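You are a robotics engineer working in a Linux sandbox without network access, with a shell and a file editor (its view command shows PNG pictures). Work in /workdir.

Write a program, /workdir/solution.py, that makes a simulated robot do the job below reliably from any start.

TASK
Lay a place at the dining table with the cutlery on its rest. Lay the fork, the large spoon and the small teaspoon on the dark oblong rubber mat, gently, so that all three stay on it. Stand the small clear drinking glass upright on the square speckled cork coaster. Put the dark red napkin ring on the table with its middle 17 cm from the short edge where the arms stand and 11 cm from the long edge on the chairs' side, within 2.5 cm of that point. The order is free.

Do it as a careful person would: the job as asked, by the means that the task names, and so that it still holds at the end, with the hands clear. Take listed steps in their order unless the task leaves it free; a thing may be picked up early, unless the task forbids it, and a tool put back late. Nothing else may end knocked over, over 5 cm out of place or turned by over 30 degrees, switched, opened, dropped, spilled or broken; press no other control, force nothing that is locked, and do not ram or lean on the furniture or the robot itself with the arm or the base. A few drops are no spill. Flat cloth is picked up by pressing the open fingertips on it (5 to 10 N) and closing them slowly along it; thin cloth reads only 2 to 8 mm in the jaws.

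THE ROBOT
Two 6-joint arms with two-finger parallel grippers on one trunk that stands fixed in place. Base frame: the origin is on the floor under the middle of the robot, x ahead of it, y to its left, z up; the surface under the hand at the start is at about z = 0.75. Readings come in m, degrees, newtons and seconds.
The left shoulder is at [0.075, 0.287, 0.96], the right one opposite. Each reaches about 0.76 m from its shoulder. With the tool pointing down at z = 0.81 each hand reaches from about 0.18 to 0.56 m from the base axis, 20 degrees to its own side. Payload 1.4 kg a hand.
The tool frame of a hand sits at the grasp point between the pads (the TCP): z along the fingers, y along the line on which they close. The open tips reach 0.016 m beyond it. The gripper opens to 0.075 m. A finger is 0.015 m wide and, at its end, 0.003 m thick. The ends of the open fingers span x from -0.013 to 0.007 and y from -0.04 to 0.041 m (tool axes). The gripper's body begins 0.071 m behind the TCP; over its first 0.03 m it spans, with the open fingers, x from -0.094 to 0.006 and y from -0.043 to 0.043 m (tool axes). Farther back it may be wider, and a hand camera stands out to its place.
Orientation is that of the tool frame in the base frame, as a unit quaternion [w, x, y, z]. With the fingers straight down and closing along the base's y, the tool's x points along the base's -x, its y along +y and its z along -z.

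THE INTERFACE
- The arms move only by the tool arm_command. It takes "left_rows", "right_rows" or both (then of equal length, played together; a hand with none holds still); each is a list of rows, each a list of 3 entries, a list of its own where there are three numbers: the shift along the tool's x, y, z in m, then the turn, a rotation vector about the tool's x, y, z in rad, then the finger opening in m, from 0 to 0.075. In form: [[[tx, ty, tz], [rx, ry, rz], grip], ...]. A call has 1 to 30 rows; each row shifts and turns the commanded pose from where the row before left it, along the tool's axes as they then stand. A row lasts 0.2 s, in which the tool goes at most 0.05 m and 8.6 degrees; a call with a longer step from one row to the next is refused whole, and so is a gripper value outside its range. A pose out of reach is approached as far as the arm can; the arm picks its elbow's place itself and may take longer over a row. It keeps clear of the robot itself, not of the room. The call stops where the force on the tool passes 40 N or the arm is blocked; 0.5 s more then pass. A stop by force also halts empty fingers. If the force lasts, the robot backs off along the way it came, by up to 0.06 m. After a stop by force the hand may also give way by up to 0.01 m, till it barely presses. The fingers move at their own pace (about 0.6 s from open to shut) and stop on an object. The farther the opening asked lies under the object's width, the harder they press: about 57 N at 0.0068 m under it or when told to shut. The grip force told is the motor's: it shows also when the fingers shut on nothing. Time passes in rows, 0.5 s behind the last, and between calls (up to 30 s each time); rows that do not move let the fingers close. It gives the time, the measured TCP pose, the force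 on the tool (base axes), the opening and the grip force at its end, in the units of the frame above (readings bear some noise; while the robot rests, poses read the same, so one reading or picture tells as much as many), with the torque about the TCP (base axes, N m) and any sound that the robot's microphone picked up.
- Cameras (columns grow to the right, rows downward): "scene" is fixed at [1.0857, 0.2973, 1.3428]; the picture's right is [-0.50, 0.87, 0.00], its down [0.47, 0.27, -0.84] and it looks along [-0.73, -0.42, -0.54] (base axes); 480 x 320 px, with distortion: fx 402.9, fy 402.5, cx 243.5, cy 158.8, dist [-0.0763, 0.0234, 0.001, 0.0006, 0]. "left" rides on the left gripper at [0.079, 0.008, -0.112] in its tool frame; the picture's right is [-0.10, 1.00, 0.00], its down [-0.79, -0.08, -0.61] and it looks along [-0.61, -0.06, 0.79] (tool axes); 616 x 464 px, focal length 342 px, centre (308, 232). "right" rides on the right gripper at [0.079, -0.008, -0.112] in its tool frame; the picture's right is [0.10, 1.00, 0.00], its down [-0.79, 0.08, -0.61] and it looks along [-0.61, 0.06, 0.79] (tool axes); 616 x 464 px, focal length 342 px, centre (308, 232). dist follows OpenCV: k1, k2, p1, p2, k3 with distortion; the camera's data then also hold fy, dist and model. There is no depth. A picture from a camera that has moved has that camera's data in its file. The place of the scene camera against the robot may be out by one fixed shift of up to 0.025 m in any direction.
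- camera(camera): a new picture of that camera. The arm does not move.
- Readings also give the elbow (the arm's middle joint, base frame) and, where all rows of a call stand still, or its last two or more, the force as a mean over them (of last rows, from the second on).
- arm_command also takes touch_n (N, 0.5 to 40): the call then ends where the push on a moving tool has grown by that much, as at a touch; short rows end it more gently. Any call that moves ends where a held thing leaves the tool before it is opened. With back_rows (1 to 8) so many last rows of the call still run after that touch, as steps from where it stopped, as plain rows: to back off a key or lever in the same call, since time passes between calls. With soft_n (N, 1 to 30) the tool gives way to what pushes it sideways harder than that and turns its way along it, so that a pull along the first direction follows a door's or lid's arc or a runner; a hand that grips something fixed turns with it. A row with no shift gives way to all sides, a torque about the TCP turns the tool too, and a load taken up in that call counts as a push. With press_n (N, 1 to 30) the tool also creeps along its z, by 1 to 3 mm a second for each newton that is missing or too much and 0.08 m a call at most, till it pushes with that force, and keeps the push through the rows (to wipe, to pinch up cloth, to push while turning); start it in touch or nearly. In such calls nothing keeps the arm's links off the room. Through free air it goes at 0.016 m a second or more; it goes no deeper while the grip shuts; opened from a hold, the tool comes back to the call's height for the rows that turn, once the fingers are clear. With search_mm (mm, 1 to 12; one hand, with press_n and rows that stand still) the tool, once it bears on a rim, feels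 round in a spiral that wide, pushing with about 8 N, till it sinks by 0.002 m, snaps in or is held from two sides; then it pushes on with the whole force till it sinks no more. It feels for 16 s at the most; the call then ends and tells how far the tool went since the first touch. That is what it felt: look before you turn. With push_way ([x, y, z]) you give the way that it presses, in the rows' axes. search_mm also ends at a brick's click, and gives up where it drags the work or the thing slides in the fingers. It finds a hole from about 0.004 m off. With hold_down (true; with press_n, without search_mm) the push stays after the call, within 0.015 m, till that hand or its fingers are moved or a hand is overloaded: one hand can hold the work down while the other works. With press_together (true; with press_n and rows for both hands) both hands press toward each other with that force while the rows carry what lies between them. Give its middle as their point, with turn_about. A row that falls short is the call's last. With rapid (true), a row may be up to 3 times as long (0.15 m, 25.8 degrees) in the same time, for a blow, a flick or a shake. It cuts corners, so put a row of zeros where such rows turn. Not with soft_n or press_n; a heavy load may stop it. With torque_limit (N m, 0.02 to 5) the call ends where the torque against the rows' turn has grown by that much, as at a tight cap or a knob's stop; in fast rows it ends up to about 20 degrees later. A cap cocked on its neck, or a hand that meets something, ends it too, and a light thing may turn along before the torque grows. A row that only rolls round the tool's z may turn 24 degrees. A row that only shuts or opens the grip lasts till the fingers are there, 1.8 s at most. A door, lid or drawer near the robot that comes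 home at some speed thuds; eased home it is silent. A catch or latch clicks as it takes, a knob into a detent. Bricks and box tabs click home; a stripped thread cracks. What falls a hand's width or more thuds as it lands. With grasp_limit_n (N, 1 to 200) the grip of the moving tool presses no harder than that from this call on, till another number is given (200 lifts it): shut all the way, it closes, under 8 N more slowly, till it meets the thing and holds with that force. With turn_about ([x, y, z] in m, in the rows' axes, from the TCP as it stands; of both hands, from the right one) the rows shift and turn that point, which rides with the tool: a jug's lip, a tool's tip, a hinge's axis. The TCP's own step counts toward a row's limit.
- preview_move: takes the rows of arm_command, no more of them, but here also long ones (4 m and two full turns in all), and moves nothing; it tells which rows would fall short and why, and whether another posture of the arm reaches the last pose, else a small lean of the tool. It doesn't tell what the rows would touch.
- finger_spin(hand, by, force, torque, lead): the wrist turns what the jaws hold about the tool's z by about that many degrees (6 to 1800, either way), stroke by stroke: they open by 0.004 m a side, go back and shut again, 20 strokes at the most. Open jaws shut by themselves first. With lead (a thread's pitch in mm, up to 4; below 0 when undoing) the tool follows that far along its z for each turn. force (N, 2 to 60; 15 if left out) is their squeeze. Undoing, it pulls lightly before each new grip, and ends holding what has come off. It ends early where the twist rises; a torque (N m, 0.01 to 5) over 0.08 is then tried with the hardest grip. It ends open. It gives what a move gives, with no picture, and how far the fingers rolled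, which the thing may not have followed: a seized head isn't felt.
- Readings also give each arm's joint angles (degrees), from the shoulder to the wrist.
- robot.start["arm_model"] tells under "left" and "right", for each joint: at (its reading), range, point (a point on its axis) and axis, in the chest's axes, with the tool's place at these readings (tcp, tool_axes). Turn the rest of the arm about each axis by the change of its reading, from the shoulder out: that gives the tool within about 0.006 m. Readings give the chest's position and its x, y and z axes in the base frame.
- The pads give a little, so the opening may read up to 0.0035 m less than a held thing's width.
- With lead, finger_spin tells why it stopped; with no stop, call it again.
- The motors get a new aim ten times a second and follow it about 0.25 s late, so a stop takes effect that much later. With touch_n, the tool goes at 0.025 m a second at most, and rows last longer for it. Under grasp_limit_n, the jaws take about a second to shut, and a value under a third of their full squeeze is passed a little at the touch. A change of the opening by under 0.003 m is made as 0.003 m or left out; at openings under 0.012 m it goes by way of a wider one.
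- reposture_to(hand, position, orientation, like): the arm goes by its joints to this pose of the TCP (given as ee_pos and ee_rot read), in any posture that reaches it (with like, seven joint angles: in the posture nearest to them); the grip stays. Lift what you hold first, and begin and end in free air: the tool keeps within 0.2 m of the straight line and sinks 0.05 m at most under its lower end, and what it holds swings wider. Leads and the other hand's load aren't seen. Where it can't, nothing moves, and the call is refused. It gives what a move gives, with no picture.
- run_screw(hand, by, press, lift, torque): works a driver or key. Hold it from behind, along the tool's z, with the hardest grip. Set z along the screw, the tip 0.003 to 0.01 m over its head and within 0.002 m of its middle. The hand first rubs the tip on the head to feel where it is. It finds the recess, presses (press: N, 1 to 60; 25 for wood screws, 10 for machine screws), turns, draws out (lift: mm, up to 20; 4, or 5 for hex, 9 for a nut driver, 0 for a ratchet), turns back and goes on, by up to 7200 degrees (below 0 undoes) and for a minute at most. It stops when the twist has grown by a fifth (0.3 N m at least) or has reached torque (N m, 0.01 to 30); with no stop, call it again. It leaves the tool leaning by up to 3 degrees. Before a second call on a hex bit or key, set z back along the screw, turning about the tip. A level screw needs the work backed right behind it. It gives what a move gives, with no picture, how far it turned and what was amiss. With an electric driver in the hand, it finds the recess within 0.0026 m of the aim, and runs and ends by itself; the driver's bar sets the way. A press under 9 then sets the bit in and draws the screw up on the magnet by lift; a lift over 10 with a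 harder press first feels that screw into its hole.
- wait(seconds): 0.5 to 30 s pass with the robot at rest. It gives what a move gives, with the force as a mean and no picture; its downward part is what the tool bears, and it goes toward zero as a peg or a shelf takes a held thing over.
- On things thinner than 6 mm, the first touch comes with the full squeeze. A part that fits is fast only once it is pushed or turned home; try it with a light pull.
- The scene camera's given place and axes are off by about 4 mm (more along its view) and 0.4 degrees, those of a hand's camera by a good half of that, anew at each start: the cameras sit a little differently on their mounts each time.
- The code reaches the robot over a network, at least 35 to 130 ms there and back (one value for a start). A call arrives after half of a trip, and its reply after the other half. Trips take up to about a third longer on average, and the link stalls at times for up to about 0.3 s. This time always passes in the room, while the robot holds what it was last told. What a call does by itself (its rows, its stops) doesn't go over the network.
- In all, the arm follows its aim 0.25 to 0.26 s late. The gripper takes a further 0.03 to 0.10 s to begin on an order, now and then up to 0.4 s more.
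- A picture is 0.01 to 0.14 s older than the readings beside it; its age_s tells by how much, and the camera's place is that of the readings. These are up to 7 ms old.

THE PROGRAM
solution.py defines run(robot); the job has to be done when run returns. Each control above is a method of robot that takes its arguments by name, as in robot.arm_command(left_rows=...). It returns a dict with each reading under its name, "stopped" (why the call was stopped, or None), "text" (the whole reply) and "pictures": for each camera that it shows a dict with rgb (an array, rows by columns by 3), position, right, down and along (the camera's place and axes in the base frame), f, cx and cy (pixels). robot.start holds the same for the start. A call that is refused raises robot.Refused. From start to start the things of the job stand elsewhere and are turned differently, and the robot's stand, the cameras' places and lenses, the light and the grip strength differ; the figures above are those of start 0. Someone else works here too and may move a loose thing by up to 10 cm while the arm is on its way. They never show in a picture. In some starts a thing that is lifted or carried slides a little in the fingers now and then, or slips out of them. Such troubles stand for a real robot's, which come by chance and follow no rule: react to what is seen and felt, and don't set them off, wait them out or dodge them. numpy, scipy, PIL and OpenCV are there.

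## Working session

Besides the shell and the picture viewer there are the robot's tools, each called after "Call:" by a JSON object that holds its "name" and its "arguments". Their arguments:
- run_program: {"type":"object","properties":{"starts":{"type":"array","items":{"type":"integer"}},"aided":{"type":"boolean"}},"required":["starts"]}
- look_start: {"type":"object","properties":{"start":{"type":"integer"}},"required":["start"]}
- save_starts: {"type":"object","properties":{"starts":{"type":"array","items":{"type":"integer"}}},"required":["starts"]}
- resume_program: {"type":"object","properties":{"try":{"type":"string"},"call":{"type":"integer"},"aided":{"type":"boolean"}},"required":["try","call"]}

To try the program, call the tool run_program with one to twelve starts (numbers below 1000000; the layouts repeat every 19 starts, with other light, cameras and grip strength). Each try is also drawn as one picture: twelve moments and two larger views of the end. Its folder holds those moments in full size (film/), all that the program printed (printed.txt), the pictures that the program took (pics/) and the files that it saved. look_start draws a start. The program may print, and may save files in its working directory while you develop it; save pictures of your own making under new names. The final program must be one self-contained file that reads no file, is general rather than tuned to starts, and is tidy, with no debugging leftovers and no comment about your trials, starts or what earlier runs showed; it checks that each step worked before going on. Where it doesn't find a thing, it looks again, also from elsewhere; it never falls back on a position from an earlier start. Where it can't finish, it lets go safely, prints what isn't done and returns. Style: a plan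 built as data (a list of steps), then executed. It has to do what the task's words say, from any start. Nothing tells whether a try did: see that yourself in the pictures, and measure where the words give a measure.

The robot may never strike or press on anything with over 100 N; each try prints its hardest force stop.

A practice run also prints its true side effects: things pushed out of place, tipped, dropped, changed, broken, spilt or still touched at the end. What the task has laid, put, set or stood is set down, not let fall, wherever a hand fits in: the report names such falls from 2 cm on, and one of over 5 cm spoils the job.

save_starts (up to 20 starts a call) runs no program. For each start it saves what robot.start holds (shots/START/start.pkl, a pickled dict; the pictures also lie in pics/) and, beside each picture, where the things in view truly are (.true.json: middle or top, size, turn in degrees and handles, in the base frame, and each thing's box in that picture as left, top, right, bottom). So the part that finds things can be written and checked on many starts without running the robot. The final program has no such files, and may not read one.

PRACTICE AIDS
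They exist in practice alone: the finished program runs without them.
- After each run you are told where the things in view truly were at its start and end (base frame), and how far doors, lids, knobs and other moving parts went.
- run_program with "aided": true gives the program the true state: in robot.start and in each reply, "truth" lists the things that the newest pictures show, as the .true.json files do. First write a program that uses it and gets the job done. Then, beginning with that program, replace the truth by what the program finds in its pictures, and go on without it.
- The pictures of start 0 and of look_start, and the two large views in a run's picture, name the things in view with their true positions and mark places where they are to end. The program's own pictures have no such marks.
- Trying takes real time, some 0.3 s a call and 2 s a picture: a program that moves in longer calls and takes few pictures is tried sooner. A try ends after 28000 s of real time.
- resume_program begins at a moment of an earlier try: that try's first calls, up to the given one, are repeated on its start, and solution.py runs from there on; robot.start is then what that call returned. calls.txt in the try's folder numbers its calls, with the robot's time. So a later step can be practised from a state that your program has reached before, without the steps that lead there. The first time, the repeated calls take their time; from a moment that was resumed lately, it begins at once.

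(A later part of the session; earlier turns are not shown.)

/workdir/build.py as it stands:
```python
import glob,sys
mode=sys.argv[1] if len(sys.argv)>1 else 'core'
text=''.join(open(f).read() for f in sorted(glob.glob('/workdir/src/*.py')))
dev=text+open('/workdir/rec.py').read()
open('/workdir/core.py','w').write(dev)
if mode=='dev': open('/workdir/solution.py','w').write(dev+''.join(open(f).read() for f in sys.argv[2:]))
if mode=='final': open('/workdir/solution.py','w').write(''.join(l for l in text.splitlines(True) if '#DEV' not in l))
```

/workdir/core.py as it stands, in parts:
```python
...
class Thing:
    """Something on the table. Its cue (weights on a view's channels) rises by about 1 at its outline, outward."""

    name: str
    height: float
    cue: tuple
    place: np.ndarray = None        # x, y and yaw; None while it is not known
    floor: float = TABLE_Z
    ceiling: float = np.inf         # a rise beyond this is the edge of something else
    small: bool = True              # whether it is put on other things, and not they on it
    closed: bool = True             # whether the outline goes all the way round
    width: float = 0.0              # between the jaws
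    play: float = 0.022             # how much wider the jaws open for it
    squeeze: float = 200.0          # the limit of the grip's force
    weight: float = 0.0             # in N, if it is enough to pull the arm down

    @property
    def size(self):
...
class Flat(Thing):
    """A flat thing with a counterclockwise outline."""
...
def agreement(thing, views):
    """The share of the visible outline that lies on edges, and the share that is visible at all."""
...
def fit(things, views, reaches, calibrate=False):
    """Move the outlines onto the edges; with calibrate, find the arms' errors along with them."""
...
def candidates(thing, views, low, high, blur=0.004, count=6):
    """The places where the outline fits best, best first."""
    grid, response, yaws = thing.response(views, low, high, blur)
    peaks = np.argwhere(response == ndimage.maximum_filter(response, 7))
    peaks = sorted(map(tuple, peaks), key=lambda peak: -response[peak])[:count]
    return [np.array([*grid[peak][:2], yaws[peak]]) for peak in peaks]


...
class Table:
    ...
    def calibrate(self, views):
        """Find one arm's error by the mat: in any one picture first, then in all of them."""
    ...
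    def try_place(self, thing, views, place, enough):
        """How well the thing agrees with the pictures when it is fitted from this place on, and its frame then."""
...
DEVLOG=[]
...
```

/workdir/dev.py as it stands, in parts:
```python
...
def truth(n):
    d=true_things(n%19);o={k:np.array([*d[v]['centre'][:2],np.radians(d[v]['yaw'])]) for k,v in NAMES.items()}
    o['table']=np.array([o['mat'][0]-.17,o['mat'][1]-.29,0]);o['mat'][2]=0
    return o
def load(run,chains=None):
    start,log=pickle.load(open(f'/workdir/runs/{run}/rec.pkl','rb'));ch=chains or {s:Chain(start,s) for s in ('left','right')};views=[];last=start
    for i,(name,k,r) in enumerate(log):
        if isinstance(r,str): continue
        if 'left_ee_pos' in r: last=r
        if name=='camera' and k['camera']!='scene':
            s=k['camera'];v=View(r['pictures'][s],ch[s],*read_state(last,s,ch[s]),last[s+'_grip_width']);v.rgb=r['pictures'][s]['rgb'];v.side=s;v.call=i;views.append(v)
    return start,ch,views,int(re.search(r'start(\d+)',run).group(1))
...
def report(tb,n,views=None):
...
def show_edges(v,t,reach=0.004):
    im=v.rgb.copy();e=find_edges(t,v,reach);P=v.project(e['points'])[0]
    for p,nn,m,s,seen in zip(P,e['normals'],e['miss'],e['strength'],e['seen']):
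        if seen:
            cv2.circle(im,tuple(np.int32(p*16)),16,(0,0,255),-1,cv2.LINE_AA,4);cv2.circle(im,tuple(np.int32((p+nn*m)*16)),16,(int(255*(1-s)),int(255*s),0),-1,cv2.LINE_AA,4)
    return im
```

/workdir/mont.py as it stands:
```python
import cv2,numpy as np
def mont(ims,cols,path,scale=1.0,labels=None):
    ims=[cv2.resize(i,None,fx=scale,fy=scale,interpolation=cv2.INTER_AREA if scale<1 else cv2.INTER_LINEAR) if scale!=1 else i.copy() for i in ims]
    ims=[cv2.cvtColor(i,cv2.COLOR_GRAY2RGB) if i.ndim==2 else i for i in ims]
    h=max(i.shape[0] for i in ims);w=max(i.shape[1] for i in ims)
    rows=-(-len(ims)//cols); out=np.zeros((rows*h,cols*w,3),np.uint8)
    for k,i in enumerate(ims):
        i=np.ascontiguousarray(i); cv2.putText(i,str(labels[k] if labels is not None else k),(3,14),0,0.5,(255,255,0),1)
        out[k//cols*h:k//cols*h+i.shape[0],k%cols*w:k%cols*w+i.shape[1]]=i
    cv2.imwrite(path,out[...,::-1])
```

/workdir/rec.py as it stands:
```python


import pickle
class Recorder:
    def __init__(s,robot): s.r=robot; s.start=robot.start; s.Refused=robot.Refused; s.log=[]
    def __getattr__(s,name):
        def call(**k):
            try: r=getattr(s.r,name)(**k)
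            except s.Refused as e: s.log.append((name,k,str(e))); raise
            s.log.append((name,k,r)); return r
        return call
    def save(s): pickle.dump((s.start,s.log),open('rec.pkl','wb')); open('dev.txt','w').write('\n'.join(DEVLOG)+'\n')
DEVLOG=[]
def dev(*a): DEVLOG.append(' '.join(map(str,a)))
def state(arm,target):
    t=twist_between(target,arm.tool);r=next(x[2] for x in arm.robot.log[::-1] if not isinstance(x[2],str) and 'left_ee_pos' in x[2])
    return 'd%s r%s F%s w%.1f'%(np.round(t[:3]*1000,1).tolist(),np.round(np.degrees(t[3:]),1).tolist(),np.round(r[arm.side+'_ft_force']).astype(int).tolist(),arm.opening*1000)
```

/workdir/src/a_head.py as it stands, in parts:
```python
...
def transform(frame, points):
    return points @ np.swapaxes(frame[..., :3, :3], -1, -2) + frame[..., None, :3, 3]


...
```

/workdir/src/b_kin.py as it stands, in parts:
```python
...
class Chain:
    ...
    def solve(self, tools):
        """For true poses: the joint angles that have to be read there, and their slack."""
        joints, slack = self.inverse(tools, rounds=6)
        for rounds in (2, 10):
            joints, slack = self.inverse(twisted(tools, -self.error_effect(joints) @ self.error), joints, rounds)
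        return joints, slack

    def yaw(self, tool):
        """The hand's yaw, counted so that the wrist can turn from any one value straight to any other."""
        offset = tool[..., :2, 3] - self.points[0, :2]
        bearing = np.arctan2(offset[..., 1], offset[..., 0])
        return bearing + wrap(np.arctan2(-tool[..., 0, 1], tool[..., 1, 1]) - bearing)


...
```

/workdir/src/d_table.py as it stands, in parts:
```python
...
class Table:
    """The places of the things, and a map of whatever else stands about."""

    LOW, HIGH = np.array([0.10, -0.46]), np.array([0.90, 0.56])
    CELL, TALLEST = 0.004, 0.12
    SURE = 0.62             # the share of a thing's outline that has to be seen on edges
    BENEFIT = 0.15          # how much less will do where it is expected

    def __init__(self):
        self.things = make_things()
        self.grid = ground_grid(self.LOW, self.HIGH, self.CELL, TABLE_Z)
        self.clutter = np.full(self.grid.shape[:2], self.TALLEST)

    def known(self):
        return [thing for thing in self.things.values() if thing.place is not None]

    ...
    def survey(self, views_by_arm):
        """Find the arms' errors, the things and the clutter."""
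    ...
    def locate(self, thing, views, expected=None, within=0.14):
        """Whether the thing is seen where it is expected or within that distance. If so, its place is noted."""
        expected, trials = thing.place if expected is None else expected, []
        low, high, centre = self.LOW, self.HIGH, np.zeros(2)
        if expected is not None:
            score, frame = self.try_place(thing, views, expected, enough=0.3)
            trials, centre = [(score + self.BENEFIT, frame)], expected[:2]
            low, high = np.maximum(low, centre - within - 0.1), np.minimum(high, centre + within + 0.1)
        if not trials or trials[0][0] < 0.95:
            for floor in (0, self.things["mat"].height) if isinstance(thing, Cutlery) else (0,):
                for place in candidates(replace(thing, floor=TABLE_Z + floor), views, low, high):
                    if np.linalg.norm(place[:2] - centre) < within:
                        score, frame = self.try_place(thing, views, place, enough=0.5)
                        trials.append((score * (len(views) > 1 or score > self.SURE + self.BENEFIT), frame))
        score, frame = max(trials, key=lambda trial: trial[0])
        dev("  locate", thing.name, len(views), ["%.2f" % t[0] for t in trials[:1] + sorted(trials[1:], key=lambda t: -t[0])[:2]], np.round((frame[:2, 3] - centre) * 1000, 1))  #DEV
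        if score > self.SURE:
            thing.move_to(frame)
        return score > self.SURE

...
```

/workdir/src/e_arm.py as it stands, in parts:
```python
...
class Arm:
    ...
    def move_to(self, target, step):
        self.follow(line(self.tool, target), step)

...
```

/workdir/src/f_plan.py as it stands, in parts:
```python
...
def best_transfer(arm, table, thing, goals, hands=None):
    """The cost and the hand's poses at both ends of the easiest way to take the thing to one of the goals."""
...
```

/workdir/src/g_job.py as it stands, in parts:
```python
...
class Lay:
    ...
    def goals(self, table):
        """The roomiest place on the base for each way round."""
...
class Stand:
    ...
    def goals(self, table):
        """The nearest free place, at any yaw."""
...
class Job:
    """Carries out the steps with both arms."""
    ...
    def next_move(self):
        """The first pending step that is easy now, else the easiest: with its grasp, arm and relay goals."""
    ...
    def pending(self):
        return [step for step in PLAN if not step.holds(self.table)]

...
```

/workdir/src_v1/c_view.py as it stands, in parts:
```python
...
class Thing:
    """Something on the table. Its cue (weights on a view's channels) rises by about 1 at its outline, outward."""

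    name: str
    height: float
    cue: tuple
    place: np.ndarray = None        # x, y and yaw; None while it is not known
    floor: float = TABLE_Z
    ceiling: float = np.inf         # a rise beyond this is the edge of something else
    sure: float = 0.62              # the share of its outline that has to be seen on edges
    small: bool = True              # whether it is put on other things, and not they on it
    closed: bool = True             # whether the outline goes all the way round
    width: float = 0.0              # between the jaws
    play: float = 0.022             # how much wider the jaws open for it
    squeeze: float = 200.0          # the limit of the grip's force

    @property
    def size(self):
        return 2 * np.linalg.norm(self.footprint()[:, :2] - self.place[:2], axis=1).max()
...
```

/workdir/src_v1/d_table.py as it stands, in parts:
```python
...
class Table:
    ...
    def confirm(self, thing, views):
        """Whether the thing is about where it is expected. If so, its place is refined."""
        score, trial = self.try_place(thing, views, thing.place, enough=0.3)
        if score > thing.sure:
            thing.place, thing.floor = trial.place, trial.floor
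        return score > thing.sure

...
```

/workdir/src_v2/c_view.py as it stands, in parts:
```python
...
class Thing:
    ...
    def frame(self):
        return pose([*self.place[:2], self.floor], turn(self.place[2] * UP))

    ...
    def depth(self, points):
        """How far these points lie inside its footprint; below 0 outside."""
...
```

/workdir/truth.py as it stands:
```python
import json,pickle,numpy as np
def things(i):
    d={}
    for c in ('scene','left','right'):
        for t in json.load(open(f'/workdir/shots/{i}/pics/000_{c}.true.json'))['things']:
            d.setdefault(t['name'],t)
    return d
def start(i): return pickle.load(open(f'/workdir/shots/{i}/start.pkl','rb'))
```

```bash
cd /workdir && cat > ed.py <<'E'
def sub(f,a,b):
    f={'a':'src/a_head.py','b':'src/b_kin.py','c':'src/c_view.py','d':'src/d_table.py','e':'src/e_arm.py','f':'src/f_plan.py','g':'src/g_job.py'}.get(f,f)
    s=open(f).read(); assert s.count(a)==1,(f,a,s.count(a)); open(f,'w').write(s.replace(a,b))
E
python3 - <<'E'
from ed import sub
sub('d','other.depth(point) < -0.004 for other in others','other.depth(point) < -0.004 * other.small for other in others')
sub('e','''        path = path[np.cumsum(self.chain.solve(path)[1] < -0.02) == 0]
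''','''        slack = self.chain.solve(path)[1]
        path = path[np.cumsum(slack < np.clip(slack[0] - 0.02, -0.09, -0.02)) == 0]
''')
E
python3 build.py dev
cat > plan.py <<'E'
from dev import *
class FakeRobot:
    Refused=KeyError
    def __init__(s,start): s.start=start
for run in sys.argv[1:]:
    run=os.path.basename(run);start,ch,views,n=load(run);tb=Table();sv=views[:13];by=[[v for v in sv if v.side==s] for s in ('left','right')]
    tb.survey(by);print(run,report(tb,n,sv))
    job=Job(FakeRobot(start));job.table=tb
    for a,b in zip(job.arms,by): a.chain=b[0].chain
    for it in range(7):
        t0=time.time();DEVLOG.clear();move=job.next_move()
        if move is None: print('   end',[s.thing for s in job.pending()]);break
        step,grasp,arm,relay=move;th=tb.things[step.thing]
        c,_,end=best_transfer(arm,tb,th,step.goals(tb) if relay is None else relay,grasp[None])
        th.move_to(end@np.linalg.inv(grasp)@th.frame())
        print('  ',step.thing,arm.side,'relay' if relay is not None else '','%s yaw %.0f->%.0f tilt %.0f q3 %.0f'%(DEVLOG[-1].split(' ',2)[2],np.degrees(arm.chain.yaw(grasp)),np.degrees(arm.chain.yaw(end)),np.degrees(np.arcsin(-grasp[2,0])),np.degrees(arm.chain.solve(grasp)[0][2])),np.round((th.place[:2]-tb.things['mat'].place[:2])*1000),'%.1fs'%(time.time()-t0))
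E
(OMP_NUM_THREADS=1 python3 plan.py runs/006_start{19,20,22} > /tmp/p1.txt 2>&1 &) ; OMP_NUM_THREADS=1 python3 plan.py runs/006_start{45,50,52} > /tmp/p2.txt 2>&1; sleep 10; cat /tmp/p1.txt /tmp/p2.txt
```

```text
006_start19 tab(-9 6 -1)0.80 mat(-0 -5 -1)1.00 coa(4 3 -0)0.93 for(-2 1 -1)0.98 spo(-3 1 -1)0.98 tea(3 -0 -1)0.83 rin(5 0 -0)0.78 gla(3 -6 0)0.88
   spoon right  ['7.1', '0.0'] yaw -1->-1 tilt 0 q3 103 [-15. -28.] 0.8s
   fork right  ['2.0', '0.4'] yaw -1->-1 tilt 8 q3 97 [18.  2.] 0.9s
   teaspoon left  ['0.7', '1.5'] yaw -1->-1 tilt 0 q3 62 [-37.  33.] 1.2s
   ring right  ['inf', '0.8'] yaw 40->40 tilt 35 q3 66 [  -7. -177.] 1.3s
   glass left  ['3.3', 'inf'] yaw -40->-60 tilt 56 q3 56 [-111.  167.] 0.5s
   end []
006_start20 tab(-10 7 -1)0.83 mat(-14 -10 -1)1.00 coa(7 1 -1)0.82 for(-2 1 -1)0.98 spo(-3 0 -1)0.98 tea(3 -0 -1)0.90 rin(5 -1 0)0.85 gla(5 -5 0)0.91
   spoon right  ['inf', '0.0'] yaw -1->-1 tilt 0 q3 110 [-15. -28.] 0.6s
   fork right  ['6.7', '0.0'] yaw -1->-1 tilt 0 q3 100 [18.  2.] 0.8s
   teaspoon left  ['0.7', '1.0'] yaw -1->-1 tilt 8 q3 66 [-37.  33.] 1.0s
   ring right  ['inf', '0.5'] yaw 40->40 tilt 28 q3 58 [  -8. -177.] 1.7s
   glass left  ['0.8', '1.6'] yaw -20->-20 tilt 35 q3 57 [-25. 209.] 1.1s
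   end []
006_start22 tab(-9 6 -1)0.79 mat(11 -11 -1)1.00 coa(4 2 -0)0.89 for(-2 1 -1)0.98 spo(-2 1 -0)0.98 tea(3 -0 -1)0.85 rin(4 -3 -0)0.80 gla(3 -3 0)0.94
   spoon right  ['inf', '0.0'] yaw -0->-1 tilt 0 q3 98 [-14. -28.] 0.6s
   fork right  ['1.7', '0.2'] yaw -1->-1 tilt 8 q3 96 [18.  2.] 0.9s
   teaspoon left  ['0.7', '1.7'] yaw -1->-1 tilt 8 q3 71 [-38.  33.] 1.1s
   glass left  ['1.2', '1.9'] yaw -40->-60 tilt 42 q3 58 [-108.  161.] 1.4s
   ring left  ['4.2', 'inf'] yaw 30->-40 tilt 42 q3 75 [  -7. -177.] 0.8s
   end []
006_start45 tab(-2 2 0)0.78 mat(-12 -1 0)1.00 coa(0 0 1)0.90 for(0 0 0)0.99 spo(1 -0 1)0.98 tea(1 1 0)0.89 rin(0 0 0)0.82 gla(1 0 -0)0.89
   spoon right  ['inf', '0.0'] yaw 1->0 tilt 0 q3 107 [-14. -28.] 0.6s
   fork right  ['5.1', '0.1'] yaw 0->0 tilt 0 q3 97 [18.  2.] 0.9s
   teaspoon left  ['3.7', '3.7'] yaw 9->0 tilt 32 q3 96 [-2. 32.] 1.2s
   ring right  ['inf', '0.5'] yaw 10->10 tilt 28 q3 58 [  -3. -178.] 1.5s
   glass left  ['0.0', '1.1'] yaw -130->-130 tilt 0 q3 76 [-94. 189.] 1.3s
   end []
006_start50 tab(-42 7 -1)0.74 mat(-0 -8 -1)1.00 coa(5 3 -1)0.90 for(-2 1 -1)0.98 spo(-3 1 -1)0.96 tea(3 -1 -1)0.93 rin(4 -3 -0)0.84 gla(3 -4 -0)0.89
   spoon right  ['21.6', '0.0'] yaw -1->-1 tilt 0 q3 116 [-15. -28.] 0.6s
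   fork right  ['1.3', '0.0'] yaw -1->-1 tilt 0 q3 104 [18.  2.] 0.9s
   teaspoon left  ['0.5', '1.0'] yaw -0->-1 tilt 16 q3 89 [-1. 32.] 1.1s
   ring left  ['0.8', '1.5'] yaw -50->-60 tilt 35 q3 109 [ -40. -176.] 1.3s
   glass right  ['4.2', '1.7'] yaw 50->140 tilt 49 q3 59 [-117.  165.] 1.0s
   end []
006_start52 tab(-8 4 -1)0.89 mat(-9 -4 -1)1.00 coa(4 1 -1)0.91 for(-1 1 -1)0.98 spo(-2 1 -1)0.97 tea(2 -2 -1)0.94 rin(5 -1 0)0.69 gla(2 -4 -0)0.88
   spoon right  ['1.5', '0.0'] yaw -1->-1 tilt 0 q3 112 [-14. -28.] 0.8s
   fork left  ['0.2', '0.2'] yaw -1->-1 tilt 8 q3 66 [18.  2.] 0.9s
   teaspoon left  ['0.5', '10.6'] yaw 43->-1 tilt 8 q3 78 [-2. 32.] 1.1s
   ring left  ['0.5', 'inf'] yaw -60->-60 tilt 21 q3 121 [  -6. -178.] 1.6s
   glass left  ['0.7', 'inf'] yaw -10->60 tilt 28 q3 58 [-68. 196.] 0.9s
   end []
```

```bash
cd /workdir && cat > t28.py <<'E'
from dev import *
run=sys.argv[1];start,ch,views,n=load(run);tb=Table();sv=views[:13];by=[[v for v in sv if v.side==s] for s in ('left','right')]
tb.survey(by);print(run,report(tb,n,sv));print(DEVLOG[:2])
t=tb.things['table']
for c in candidates(t,sv,tb.LOW,tb.HIGH):
    sc,fr=tb.try_place(t,sv,c,0.5);print(np.round(c*[1000,1000,57]),round(sc,2),fr[:2,3]*1000)
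print(truth(n)['table']*1000)
ims=[];lab=[]
for i,v in enumerate(sv):
    a=agreement(t,[v])
    if a[1]>0.1: ims.append(show_edges(v,t));lab.append('%d %.2f'%(i,a[0]))
mont(ims,3,'v/a.png',0.8,lab)
E
python3 t28.py 006_start50
```

```text
006_start50 tab(-42 7 -1)0.74 mat(-0 -8 -1)1.00 coa(5 3 -1)0.90 for(-2 1 -1)0.98 spo(-3 1 -1)0.96 tea(3 -1 -1)0.93 rin(4 -3 -0)0.84 gla(3 -4 -0)0.89
["  locate table 13 ['0.69', '0.69', '0.44'] [ 160.5 -311.7]", "  locate coaster 13 ['0.89', '0.61', '0.60'] [250.3 138.6]"]
[ 184. -309.   -2.] 0.8 [ 190.8 -311.4]
[ 190. -177.   -2.] 0.43 [ 193.7 -179.4]
[ 162. -317.    0.] 0.74 [ 158.2 -311.6]
[ 192. -113.   -2.] 0.38 [ 195.1 -119.1]
[ 187. -281.   -2.] 0.79 [ 190.7 -311. ]
[ 184. -351.   -2.] 0.32 [ 189.4 -354.4]
[ 200. -310.    0.]
```

View /workdir/v/a.png

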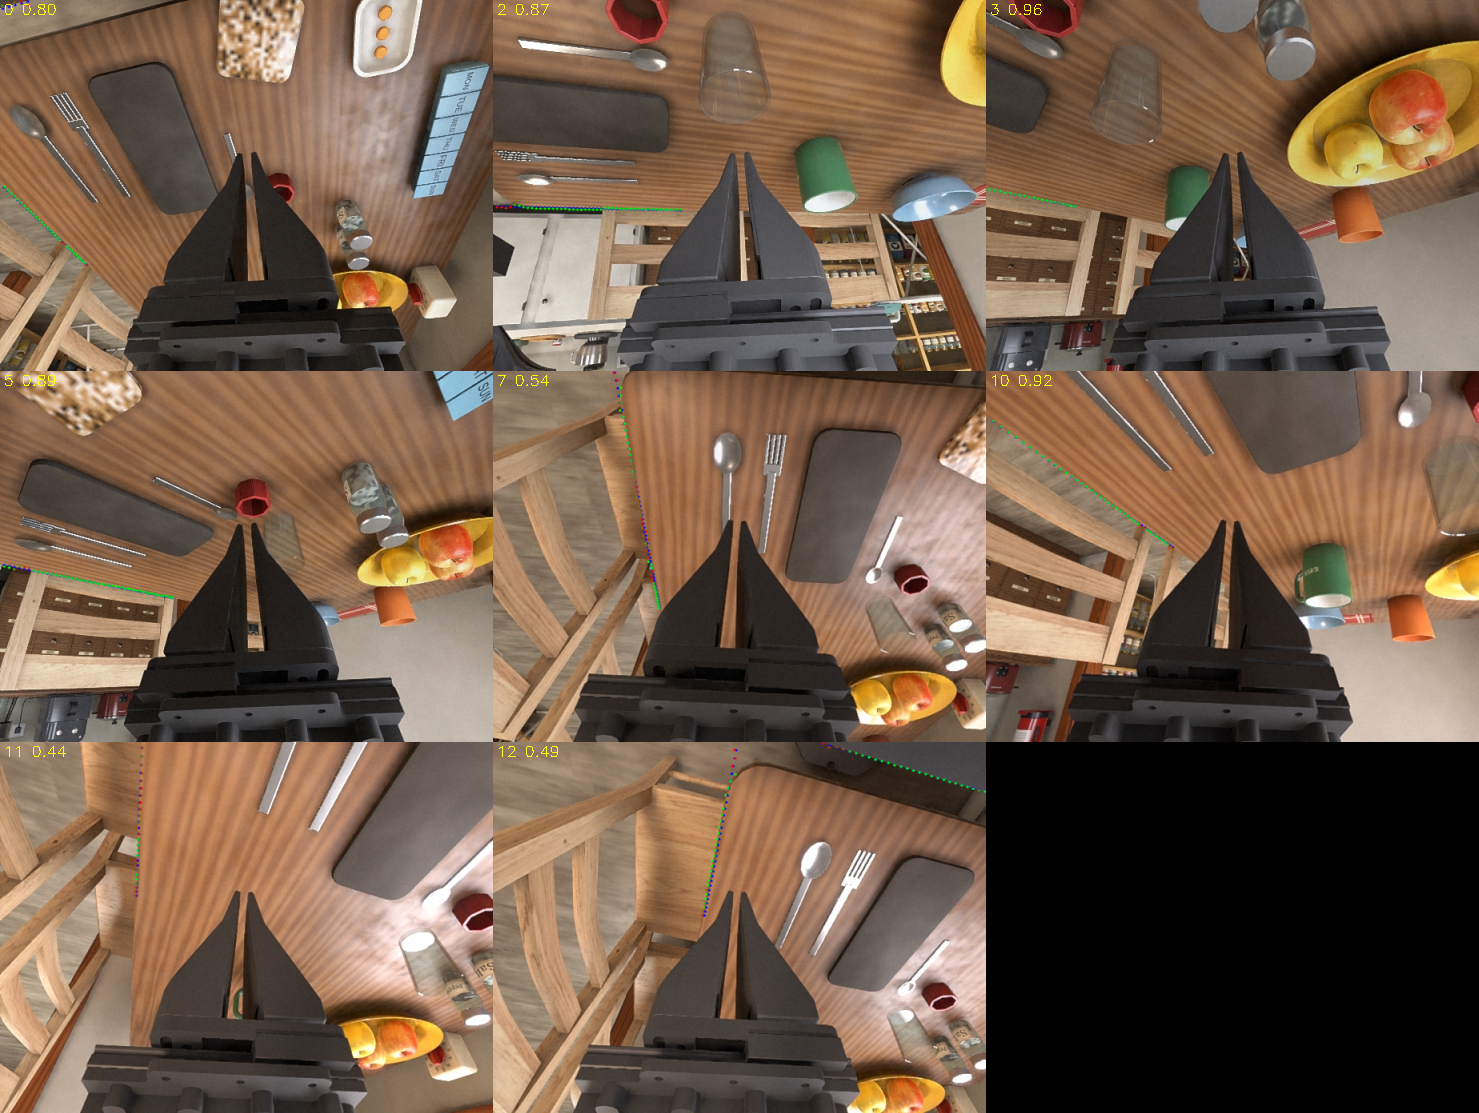

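```bash
cd /workdir && cat > t29.py <<'E'
from dev import *
ims=[];lab=[]
for run in ['006_start50','006_start19','006_start45','006_start52','011_start20','011_start26']:
    start,ch,views,n=load(run)
    for i in (6,12):
        v=views[i];r=v.channels[...,0];p=np.nanpercentile(r,80)
        im=cv2.applyColorMap(np.uint8(np.clip(np.nan_to_num(r-p+0.5)/0.6,0,1)*255),cv2.COLORMAP_TURBO)[...,::-1].copy()
        ims+=[v.rgb[:230],im[:230]];lab+=[run[-2:]+' %d'%i,'%.2f'%p]
mont(ims,4,'v/a.png',0.7,lab)
E
python3 t29.py
```

```text
(no output)
```

View /workdir/v/a.png

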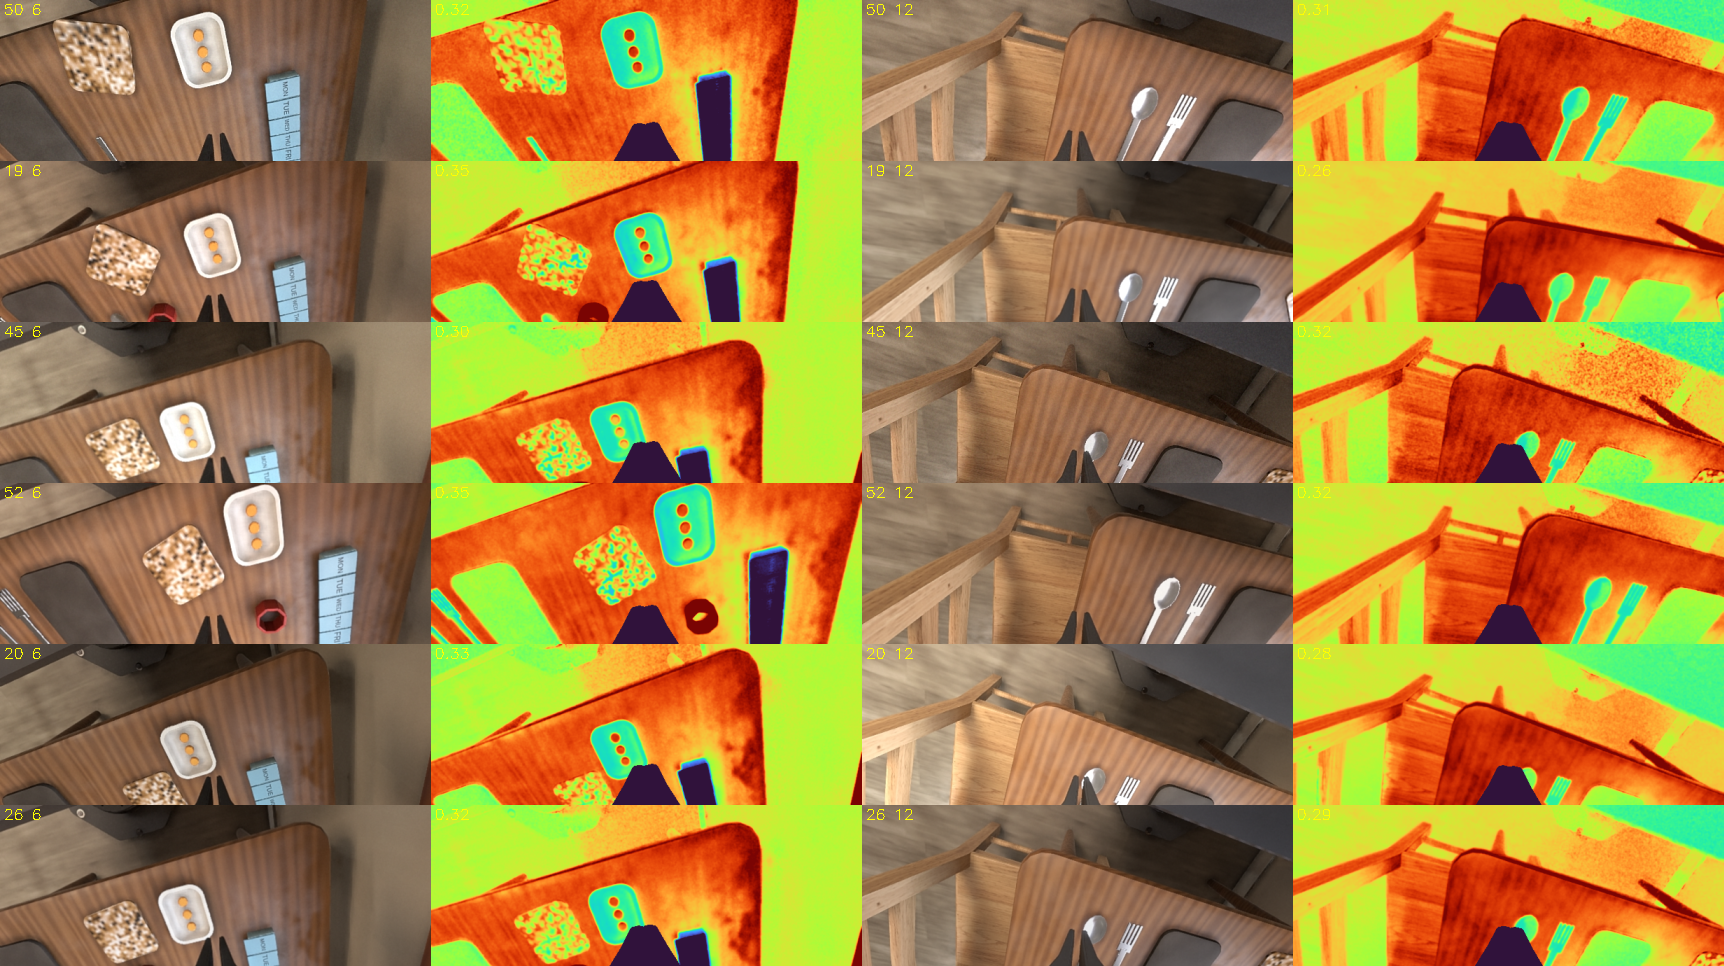

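```bash
cd /workdir && python3 - <<'E'
from ed import sub
sub('c','self.corners[:3] * 0.45','self.corners[:3]')
sub('c','''@dataclass(eq=False)
class Cutlery(Flat):''','''@dataclass(eq=False)
class Top(Flat):
    """The table's top. Its outline runs along the first two sides only, and only wood can make it."""

    def contrast(self, view):
        cue = view.cue(self.cue)
        return np.minimum(cue, np.nanpercentile(cue[::8, ::8], 20) + 0.6)


@dataclass(eq=False)
class Cutlery(Flat):''')
sub('c','''        Flat("table", 0.0, (-5.0, 0, 0, 0), corners=np.array([[0, 1], [0, 0], [1, 0], [1, 1]]), edge=(-0.025, 0),
             yaws=np.arange(-16, 17, 2), small=False, closed=False),''','''        Top("table", 0.0, (-5.0, 0, 0, 0), corners=np.array([[0, 0.75], [0, 0], [0.45, 0], [1, 0], [1, 1], [0, 1]]),
            edge=(-0.025, 0), yaws=np.arange(-16, 17, 2), small=False, closed=False),''')
E
python3 build.py dev
cat > surv.py <<'E'
from dev import *
for run in sys.argv[1:]:
    run=os.path.basename(run);start,ch,views,n=load(run);tb=Table();k=12 if run.startswith('005') else 13;sv=views[:k];by=[[v for v in sv if v.side==s] for s in ('left','right')]
    DEVLOG.clear();tb.survey(by);print(run,report(tb,n,sv));t=tb.things['table']
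    if t.place is not None:
        goal=transform(t.frame(),np.array([[.17,.11,0]]))[0];m=tb.things['mat'];d=(np.linalg.inv(m.frame())@np.r_[goal,1])[:2]*np.sign(np.cos(m.place[2]))-[0,-.18]
        print('    goal err in mat frame',d*1000,DEVLOG[0])
E
R=$(ls -d runs/005* runs/006* runs/011*); (OMP_NUM_THREADS=1 python3 surv.py $(echo "$R" | head -8) > /tmp/p1.txt 2>&1 &) ; OMP_NUM_THREADS=1 python3 surv.py $(echo "$R" | tail -n +9) > /tmp/p2.txt 2>&1; sleep 5; cat /tmp/p1.txt /tmp/p2.txt
```

```text
005_start21 tab(-6 5 -1)0.84 mat(-1 -6 -1)0.99 coa(3 2 -1)0.92 for(-0 1 -1)0.99 spo(-1 1 -0)0.98 tea(2 0 -1)0.90 rin(5 -1 0)0.81 gla(1 -3 -0)0.90
    goal err in mat frame [-2.5  3. ]   locate table 12 ['0.73', '0.73', '0.58'] [ 241.1 -256. ]
005_start26 tab(-0 2 1)0.82 mat(-15 3 1)1.00 coa(-1 0 1)0.90 for(2 0 1)0.98 spo(3 -0 1)0.97 tea(0 1 1)0.90 rin(-1 1 0)0.79 gla(-0 1 -0)0.85
    goal err in mat frame [-3.5  3.1]   locate table 12 ['0.71', '0.68', '0.55'] [ 232.6 -351.5]
005_start31 tab(-6 8 -1)0.80 mat(0 -5 -1)1.00 coa(4 3 -1)0.93 for(-1 1 -1)0.99 spo(-2 1 -1)0.95 tea(3 -1 -1)0.94 rin(3 -2 -0)0.78 gla(4 -3 -0)0.90
    goal err in mat frame [-1.9  5.6]   locate table 12 ['0.74', '0.74', '0.55'] [ 194.7 -299.2]
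005_start33 tab(-6 6 -1)0.88 mat(-10 -4 -1)1.00 coa(3 1 -1)0.91 for(-1 1 -1)0.99 spo(-1 1 -0)0.97 tea(2 -2 -1)0.81 rin(5 -1 0)0.80 gla(2 -3 -0)0.88
    goal err in mat frame [-2.   4.1]   locate table 12 ['0.75', '0.52', '0.52'] [ 184.4 -252.1]
005_start34 tab(-5 6 -0)0.80 mat(7 -5 -0)1.00 coa(2 1 -0)0.90 for(0 1 -1)0.98 spo(0 0 0)0.97 tea(2 0 -0)0.87 rin(2 -1 -0)0.74 gla(4 -1 -0)0.94
    goal err in mat frame [-3.1  4.6]   locate table 12 ['0.71', '0.58', '0.56'] [ 299.5 -304.2]
005_start36 tab(-4 5 -0)0.78 mat(-7 -3 -0)1.00 coa(1 2 -0)0.94 for(1 1 -0)0.98 spo(1 1 0)0.97 tea(2 -1 -0)0.91 rin(2 -0 -0)0.83 gla(2 -2 -0)0.90
    goal err in mat frame [-2.4  4. ]   locate table 12 ['0.67', '0.52', '0.42'] [ 236.8 -252.3]
005_start51 tab(-2 3 0)0.86 mat(-10 -1 0)1.00 coa(0 0 1)0.94 for(1 1 0)0.98 spo(2 1 1)0.96 tea(0 1 0)0.81 rin(-0 0 -0)0.82 gla(1 1 0)0.91
    goal err in mat frame [-2.8  3.6]   locate table 12 ['0.72', '0.58', '0.48'] [ 235.5 -254. ]
006_start19 tab(-9 8 -1)0.81 mat(-1 -4 -1)1.00 coa(4 3 -0)0.93 for(-2 1 -1)0.98 spo(-3 1 -1)0.98 tea(3 -0 -1)0.83 rin(5 0 -0)0.79 gla(3 -5 0)0.89
    goal err in mat frame [-3.6  4.4]   locate table 13 ['0.68', '0.57', '0.49'] [ 239.3 -304.4]
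006_start20 tab(-10 8 -1)0.82 mat(-14 -10 -1)1.00 coa(7 1 -1)0.82 for(-2 1 -1)0.98 spo(-3 0 -1)0.98 tea(3 -0 -1)0.90 rin(5 -1 0)0.85 gla(5 -5 0)0.91
    goal err in mat frame [-3.4  3.9]   locate table 13 ['0.70', '0.70', '0.58'] [ 227.  -357.5]
006_start22 tab(-8 7 -1)0.80 mat(11 -11 -1)1.00 coa(4 2 -0)0.89 for(-2 1 -1)0.98 spo(-2 1 -0)0.97 tea(2 -0 -1)0.85 rin(4 -3 -0)0.80 gla(3 -3 0)0.94
    goal err in mat frame [-3.7  4.2]   locate table 13 ['0.72', '0.50', '0.47'] [ 252.6 -311.6]
006_start45 tab(-2 2 0)0.80 mat(-12 -2 0)1.00 coa(0 0 1)0.90 for(0 0 0)0.98 spo(2 -0 1)0.97 tea(1 1 0)0.89 rin(0 0 0)0.81 gla(1 1 -0)0.88
    goal err in mat frame [-3.6  3. ]   locate table 13 ['0.72', '0.66', '0.59'] [ 237.  -356.5]
006_start50 tab(-9 8 -1)0.77 mat(-0 -8 -1)1.00 coa(5 3 -1)0.90 for(-2 1 -1)0.98 spo(-3 1 -1)0.95 tea(3 -1 -1)0.93 rin(4 -3 -0)0.84 gla(3 -4 -0)0.89
    goal err in mat frame [-3.   4.1]   locate table 13 ['0.63', '0.41', '0.36'] [ 191.8 -308.8]
006_start52 tab(-7 5 -1)0.82 mat(-9 -4 -1)1.00 coa(4 1 -1)0.92 for(-1 1 -1)0.98 spo(-2 1 -1)0.97 tea(2 -2 -1)0.94 rin(5 -0 0)0.69 gla(2 -4 -0)0.88
    goal err in mat frame [-3.2  2.9]   locate table 13 ['0.66', '0.35', '0.35'] [ 183.1 -258.6]
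011_start20 tab(-10 9 -1)0.82 mat(-14 -10 -1)1.00 coa(7 2 -1)0.84 for(-2 1 -1)0.98 spo(-3 0 -1)0.98 tea(3 -0 -1)0.90 rin(5 -1 0)0.84 gla(5 -5 0)0.89
    goal err in mat frame [-3.4  4.5]   locate table 13 ['0.67', '0.67', '0.57'] [ 225.4 -357.5]
011_start21 tab(-8 7 -1)0.80 mat(0 -8 -1)1.00 coa(3 3 -1)0.91 for(-1 1 -1)0.99 spo(-2 1 -1)0.97 tea(2 -0 -1)0.89 rin(5 -1 0)0.85 gla(1 -4 -0)0.89
    goal err in mat frame [-3.3  4.4]   locate table 13 ['0.72', '0.52', '0.46'] [ 241.1 -261.1]
011_start22 tab(-9 8 -1)0.79 mat(11 -11 -1)1.00 coa(4 2 -0)0.89 for(-2 1 -1)0.97 spo(-3 1 -0)0.97 tea(3 -0 -1)0.86 rin(4 -3 -0)0.78 gla(3 -3 0)0.93
    goal err in mat frame [-3.9  4.4]   locate table 13 ['0.70', '0.50', '0.46'] [ 251.8 -311.1]
011_start26 tab(-2 2 0)0.80 mat(-13 -1 0)1.00 coa(0 0 1)0.90 for(1 0 0)0.99 spo(2 -0 1)0.98 tea(1 1 0)0.85 rin(1 0 0)0.80 gla(1 1 -0)0.90
    goal err in mat frame [-3.6  3.1]   locate table 13 ['0.71', '0.66', '0.59'] [ 234.5 -355.4]
```

```bash
cd /workdir && cat > t30.py <<'E'
from dev import *
for run in sys.argv[1:]:
    start,ch,views,n=load(run);tb=Table();k=12 if run.startswith('005') else 13;sv=views[:k];by=[[v for v in sv if v.side==s] for s in ('left','right')]
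    mat=tb.things['mat'];places=[tb.calibrate(o) for o in by];mat.place=np.r_[np.mean(places,0)[:2],places[0][2]];fit([mat],sv,(0.02,0.012,0.006,0.004),calibrate=True)
    t=tb.things['table'];tr=truth(n);ref=(tr['table']+mat.place-tr['mat'])[:2];print(run)
    for g in (5,8):
        t.cue=(-g,0,0,0);Top.contrast=lambda s,v:(lambda c:np.minimum(c,np.nanpercentile(c[::8,::8],20)+0.12*g))(v.cue(s.cue))
        o=[]
        for c in candidates(t,sv,tb.LOW,tb.HIGH):
            sc,fr=tb.try_place(t,sv,c,0.5);o.append('%.2f%s'%(sc,np.round((fr[:2,3]-ref)*1000).astype(int)))
        print('  ',g,' '.join(o))
E
(OMP_NUM_THREADS=1 python3 t30.py 005_start26 006_start45 006_start50 006_start20 > /tmp/p1.txt 2>&1 &) ; OMP_NUM_THREADS=1 python3 t30.py 005_start21 005_start31 006_start52 005_start34 > /tmp/p2.txt 2>&1; sleep 3; cat /tmp/p1.txt /tmp/p2.txt
```

```text
005_start26
   5 0.71[-2  6] 0.46[-2 50] 0.55[ -3 138] 0.49[ -1 -27] 0.68[-2  8] 0.55[ -4 197]
   8 0.74[-2  6] 0.51[-2 50] 0.57[ -3 138] 0.57[ -4 197] 0.51[ -1 -27] 0.51[-2 32]
006_start45
   5 0.72[0 2] 0.59[ -2 138] 0.57[ -2 196] 0.66[0 9] 0.47[-1 46] 0.47[  0 -21]
   8 0.78[0 2] 0.60[ -2 197] 0.62[ -2 138] 0.52[ 0 29] 0.51[-1 47] 0.50[  0 -21]
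006_start50
   5 0.63[-6  6] 0.30[ -7 -36] 0.33[ -9 -98] 0.36[  -9 -126] 0.41[ -5 140] 0.29[-6 50]
   8 0.69[-6  6] 0.34[ -7 -36] 0.36[ -9 -98] 0.46[ -5 140] 0.39[  -9 -126] 0.36[-6 51]
006_start20
   5 0.70[-7  7] 0.58[ -5 143] 0.55[ -4 202] 0.70[-7  8] 0.44[-7 50] 0.45[-6 96]
   8 0.74[-7  8] 0.62[ -5 143] 0.58[ -4 202] 0.75[-6  8] 0.49[-7 51] 0.52[-6 77]
005_start21
   5 0.73[-6  8] 0.73[-6  8] 0.58[ -5 142] 0.51[ -4 202] 0.47[ -7 -69] 0.58[ -5 142]
   8 0.76[-6  8] 0.76[-6  8] 0.62[ -5 142] 0.55[ -4 202] 0.50[ -7 -69] 0.47[ -7 -44]
005_start31
   5 0.74[-5 12] 0.74[-5 12] 0.53[ -5 -43] 0.51[ -5 -70] 0.55[ -3 141] 0.54[  -6 -115]
   8 0.76[-5 12] 0.75[-5 12] 0.56[ -5 -44] 0.53[ -5 -71] 0.61[ -3 141] 0.53[-4 55]
006_start52
   5 0.66[-5  4] 0.34[  -6 -125] 0.35[  -7 -125] 0.33[ -6 -64] 0.35[  -7 -145] 0.34[  -7 -190]
   8 0.71[-5  4] 0.36[  -6 -125] 0.36[  -7 -125] 0.35[ -6 -64] 0.45[ -5 141] 0.36[  -7 -146]
005_start34
   5 0.71[-5  7] 0.58[ -4 141] 0.56[ -4 201] 0.49[-5 53] 0.52[ -5 -43] 0.47[-5 70]
   8 0.73[-5  7] 0.60[ -4 201] 0.63[ -4 141] 0.56[-5 53] 0.55[ -5 -43] 0.54[-5 69]
```

```bash
cd /workdir && python3 - <<'E'
from ed import sub
sub('c','cue[::8, ::8], 20) + 0.6)','cue[::8, ::8], 20) + 1)')
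sub('c','Top("table", 0.0, (-5.0, 0, 0, 0)','Top("table", 0.0, (-8.0, 0, 0, 0)')
sub('c','yaws=np.arange(-16, 17, 2), small=False, closed=False)','yaws=np.arange(-16, 17, 2), small=False, closed=False, sure=0.55)')
sub('c','''    small: bool = True ''','''    sure: float = 0.62              # the share of its outline that has to be seen on edges
    small: bool = True ''')
sub('d','''    SURE = 0.62             # the share of a thing's outline that has to be seen on edges
    BENEFIT = 0.15          # how much less will do where it is expected
''','''    BENEFIT = 0.15          # how much less of a thing's outline will do where it is expected
''')
s=open('src/d_table.py').read().replace('self.SURE','thing.sure');open('src/d_table.py','w').write(s)
E
python3 build.py dev
```

```text
(no output)
```

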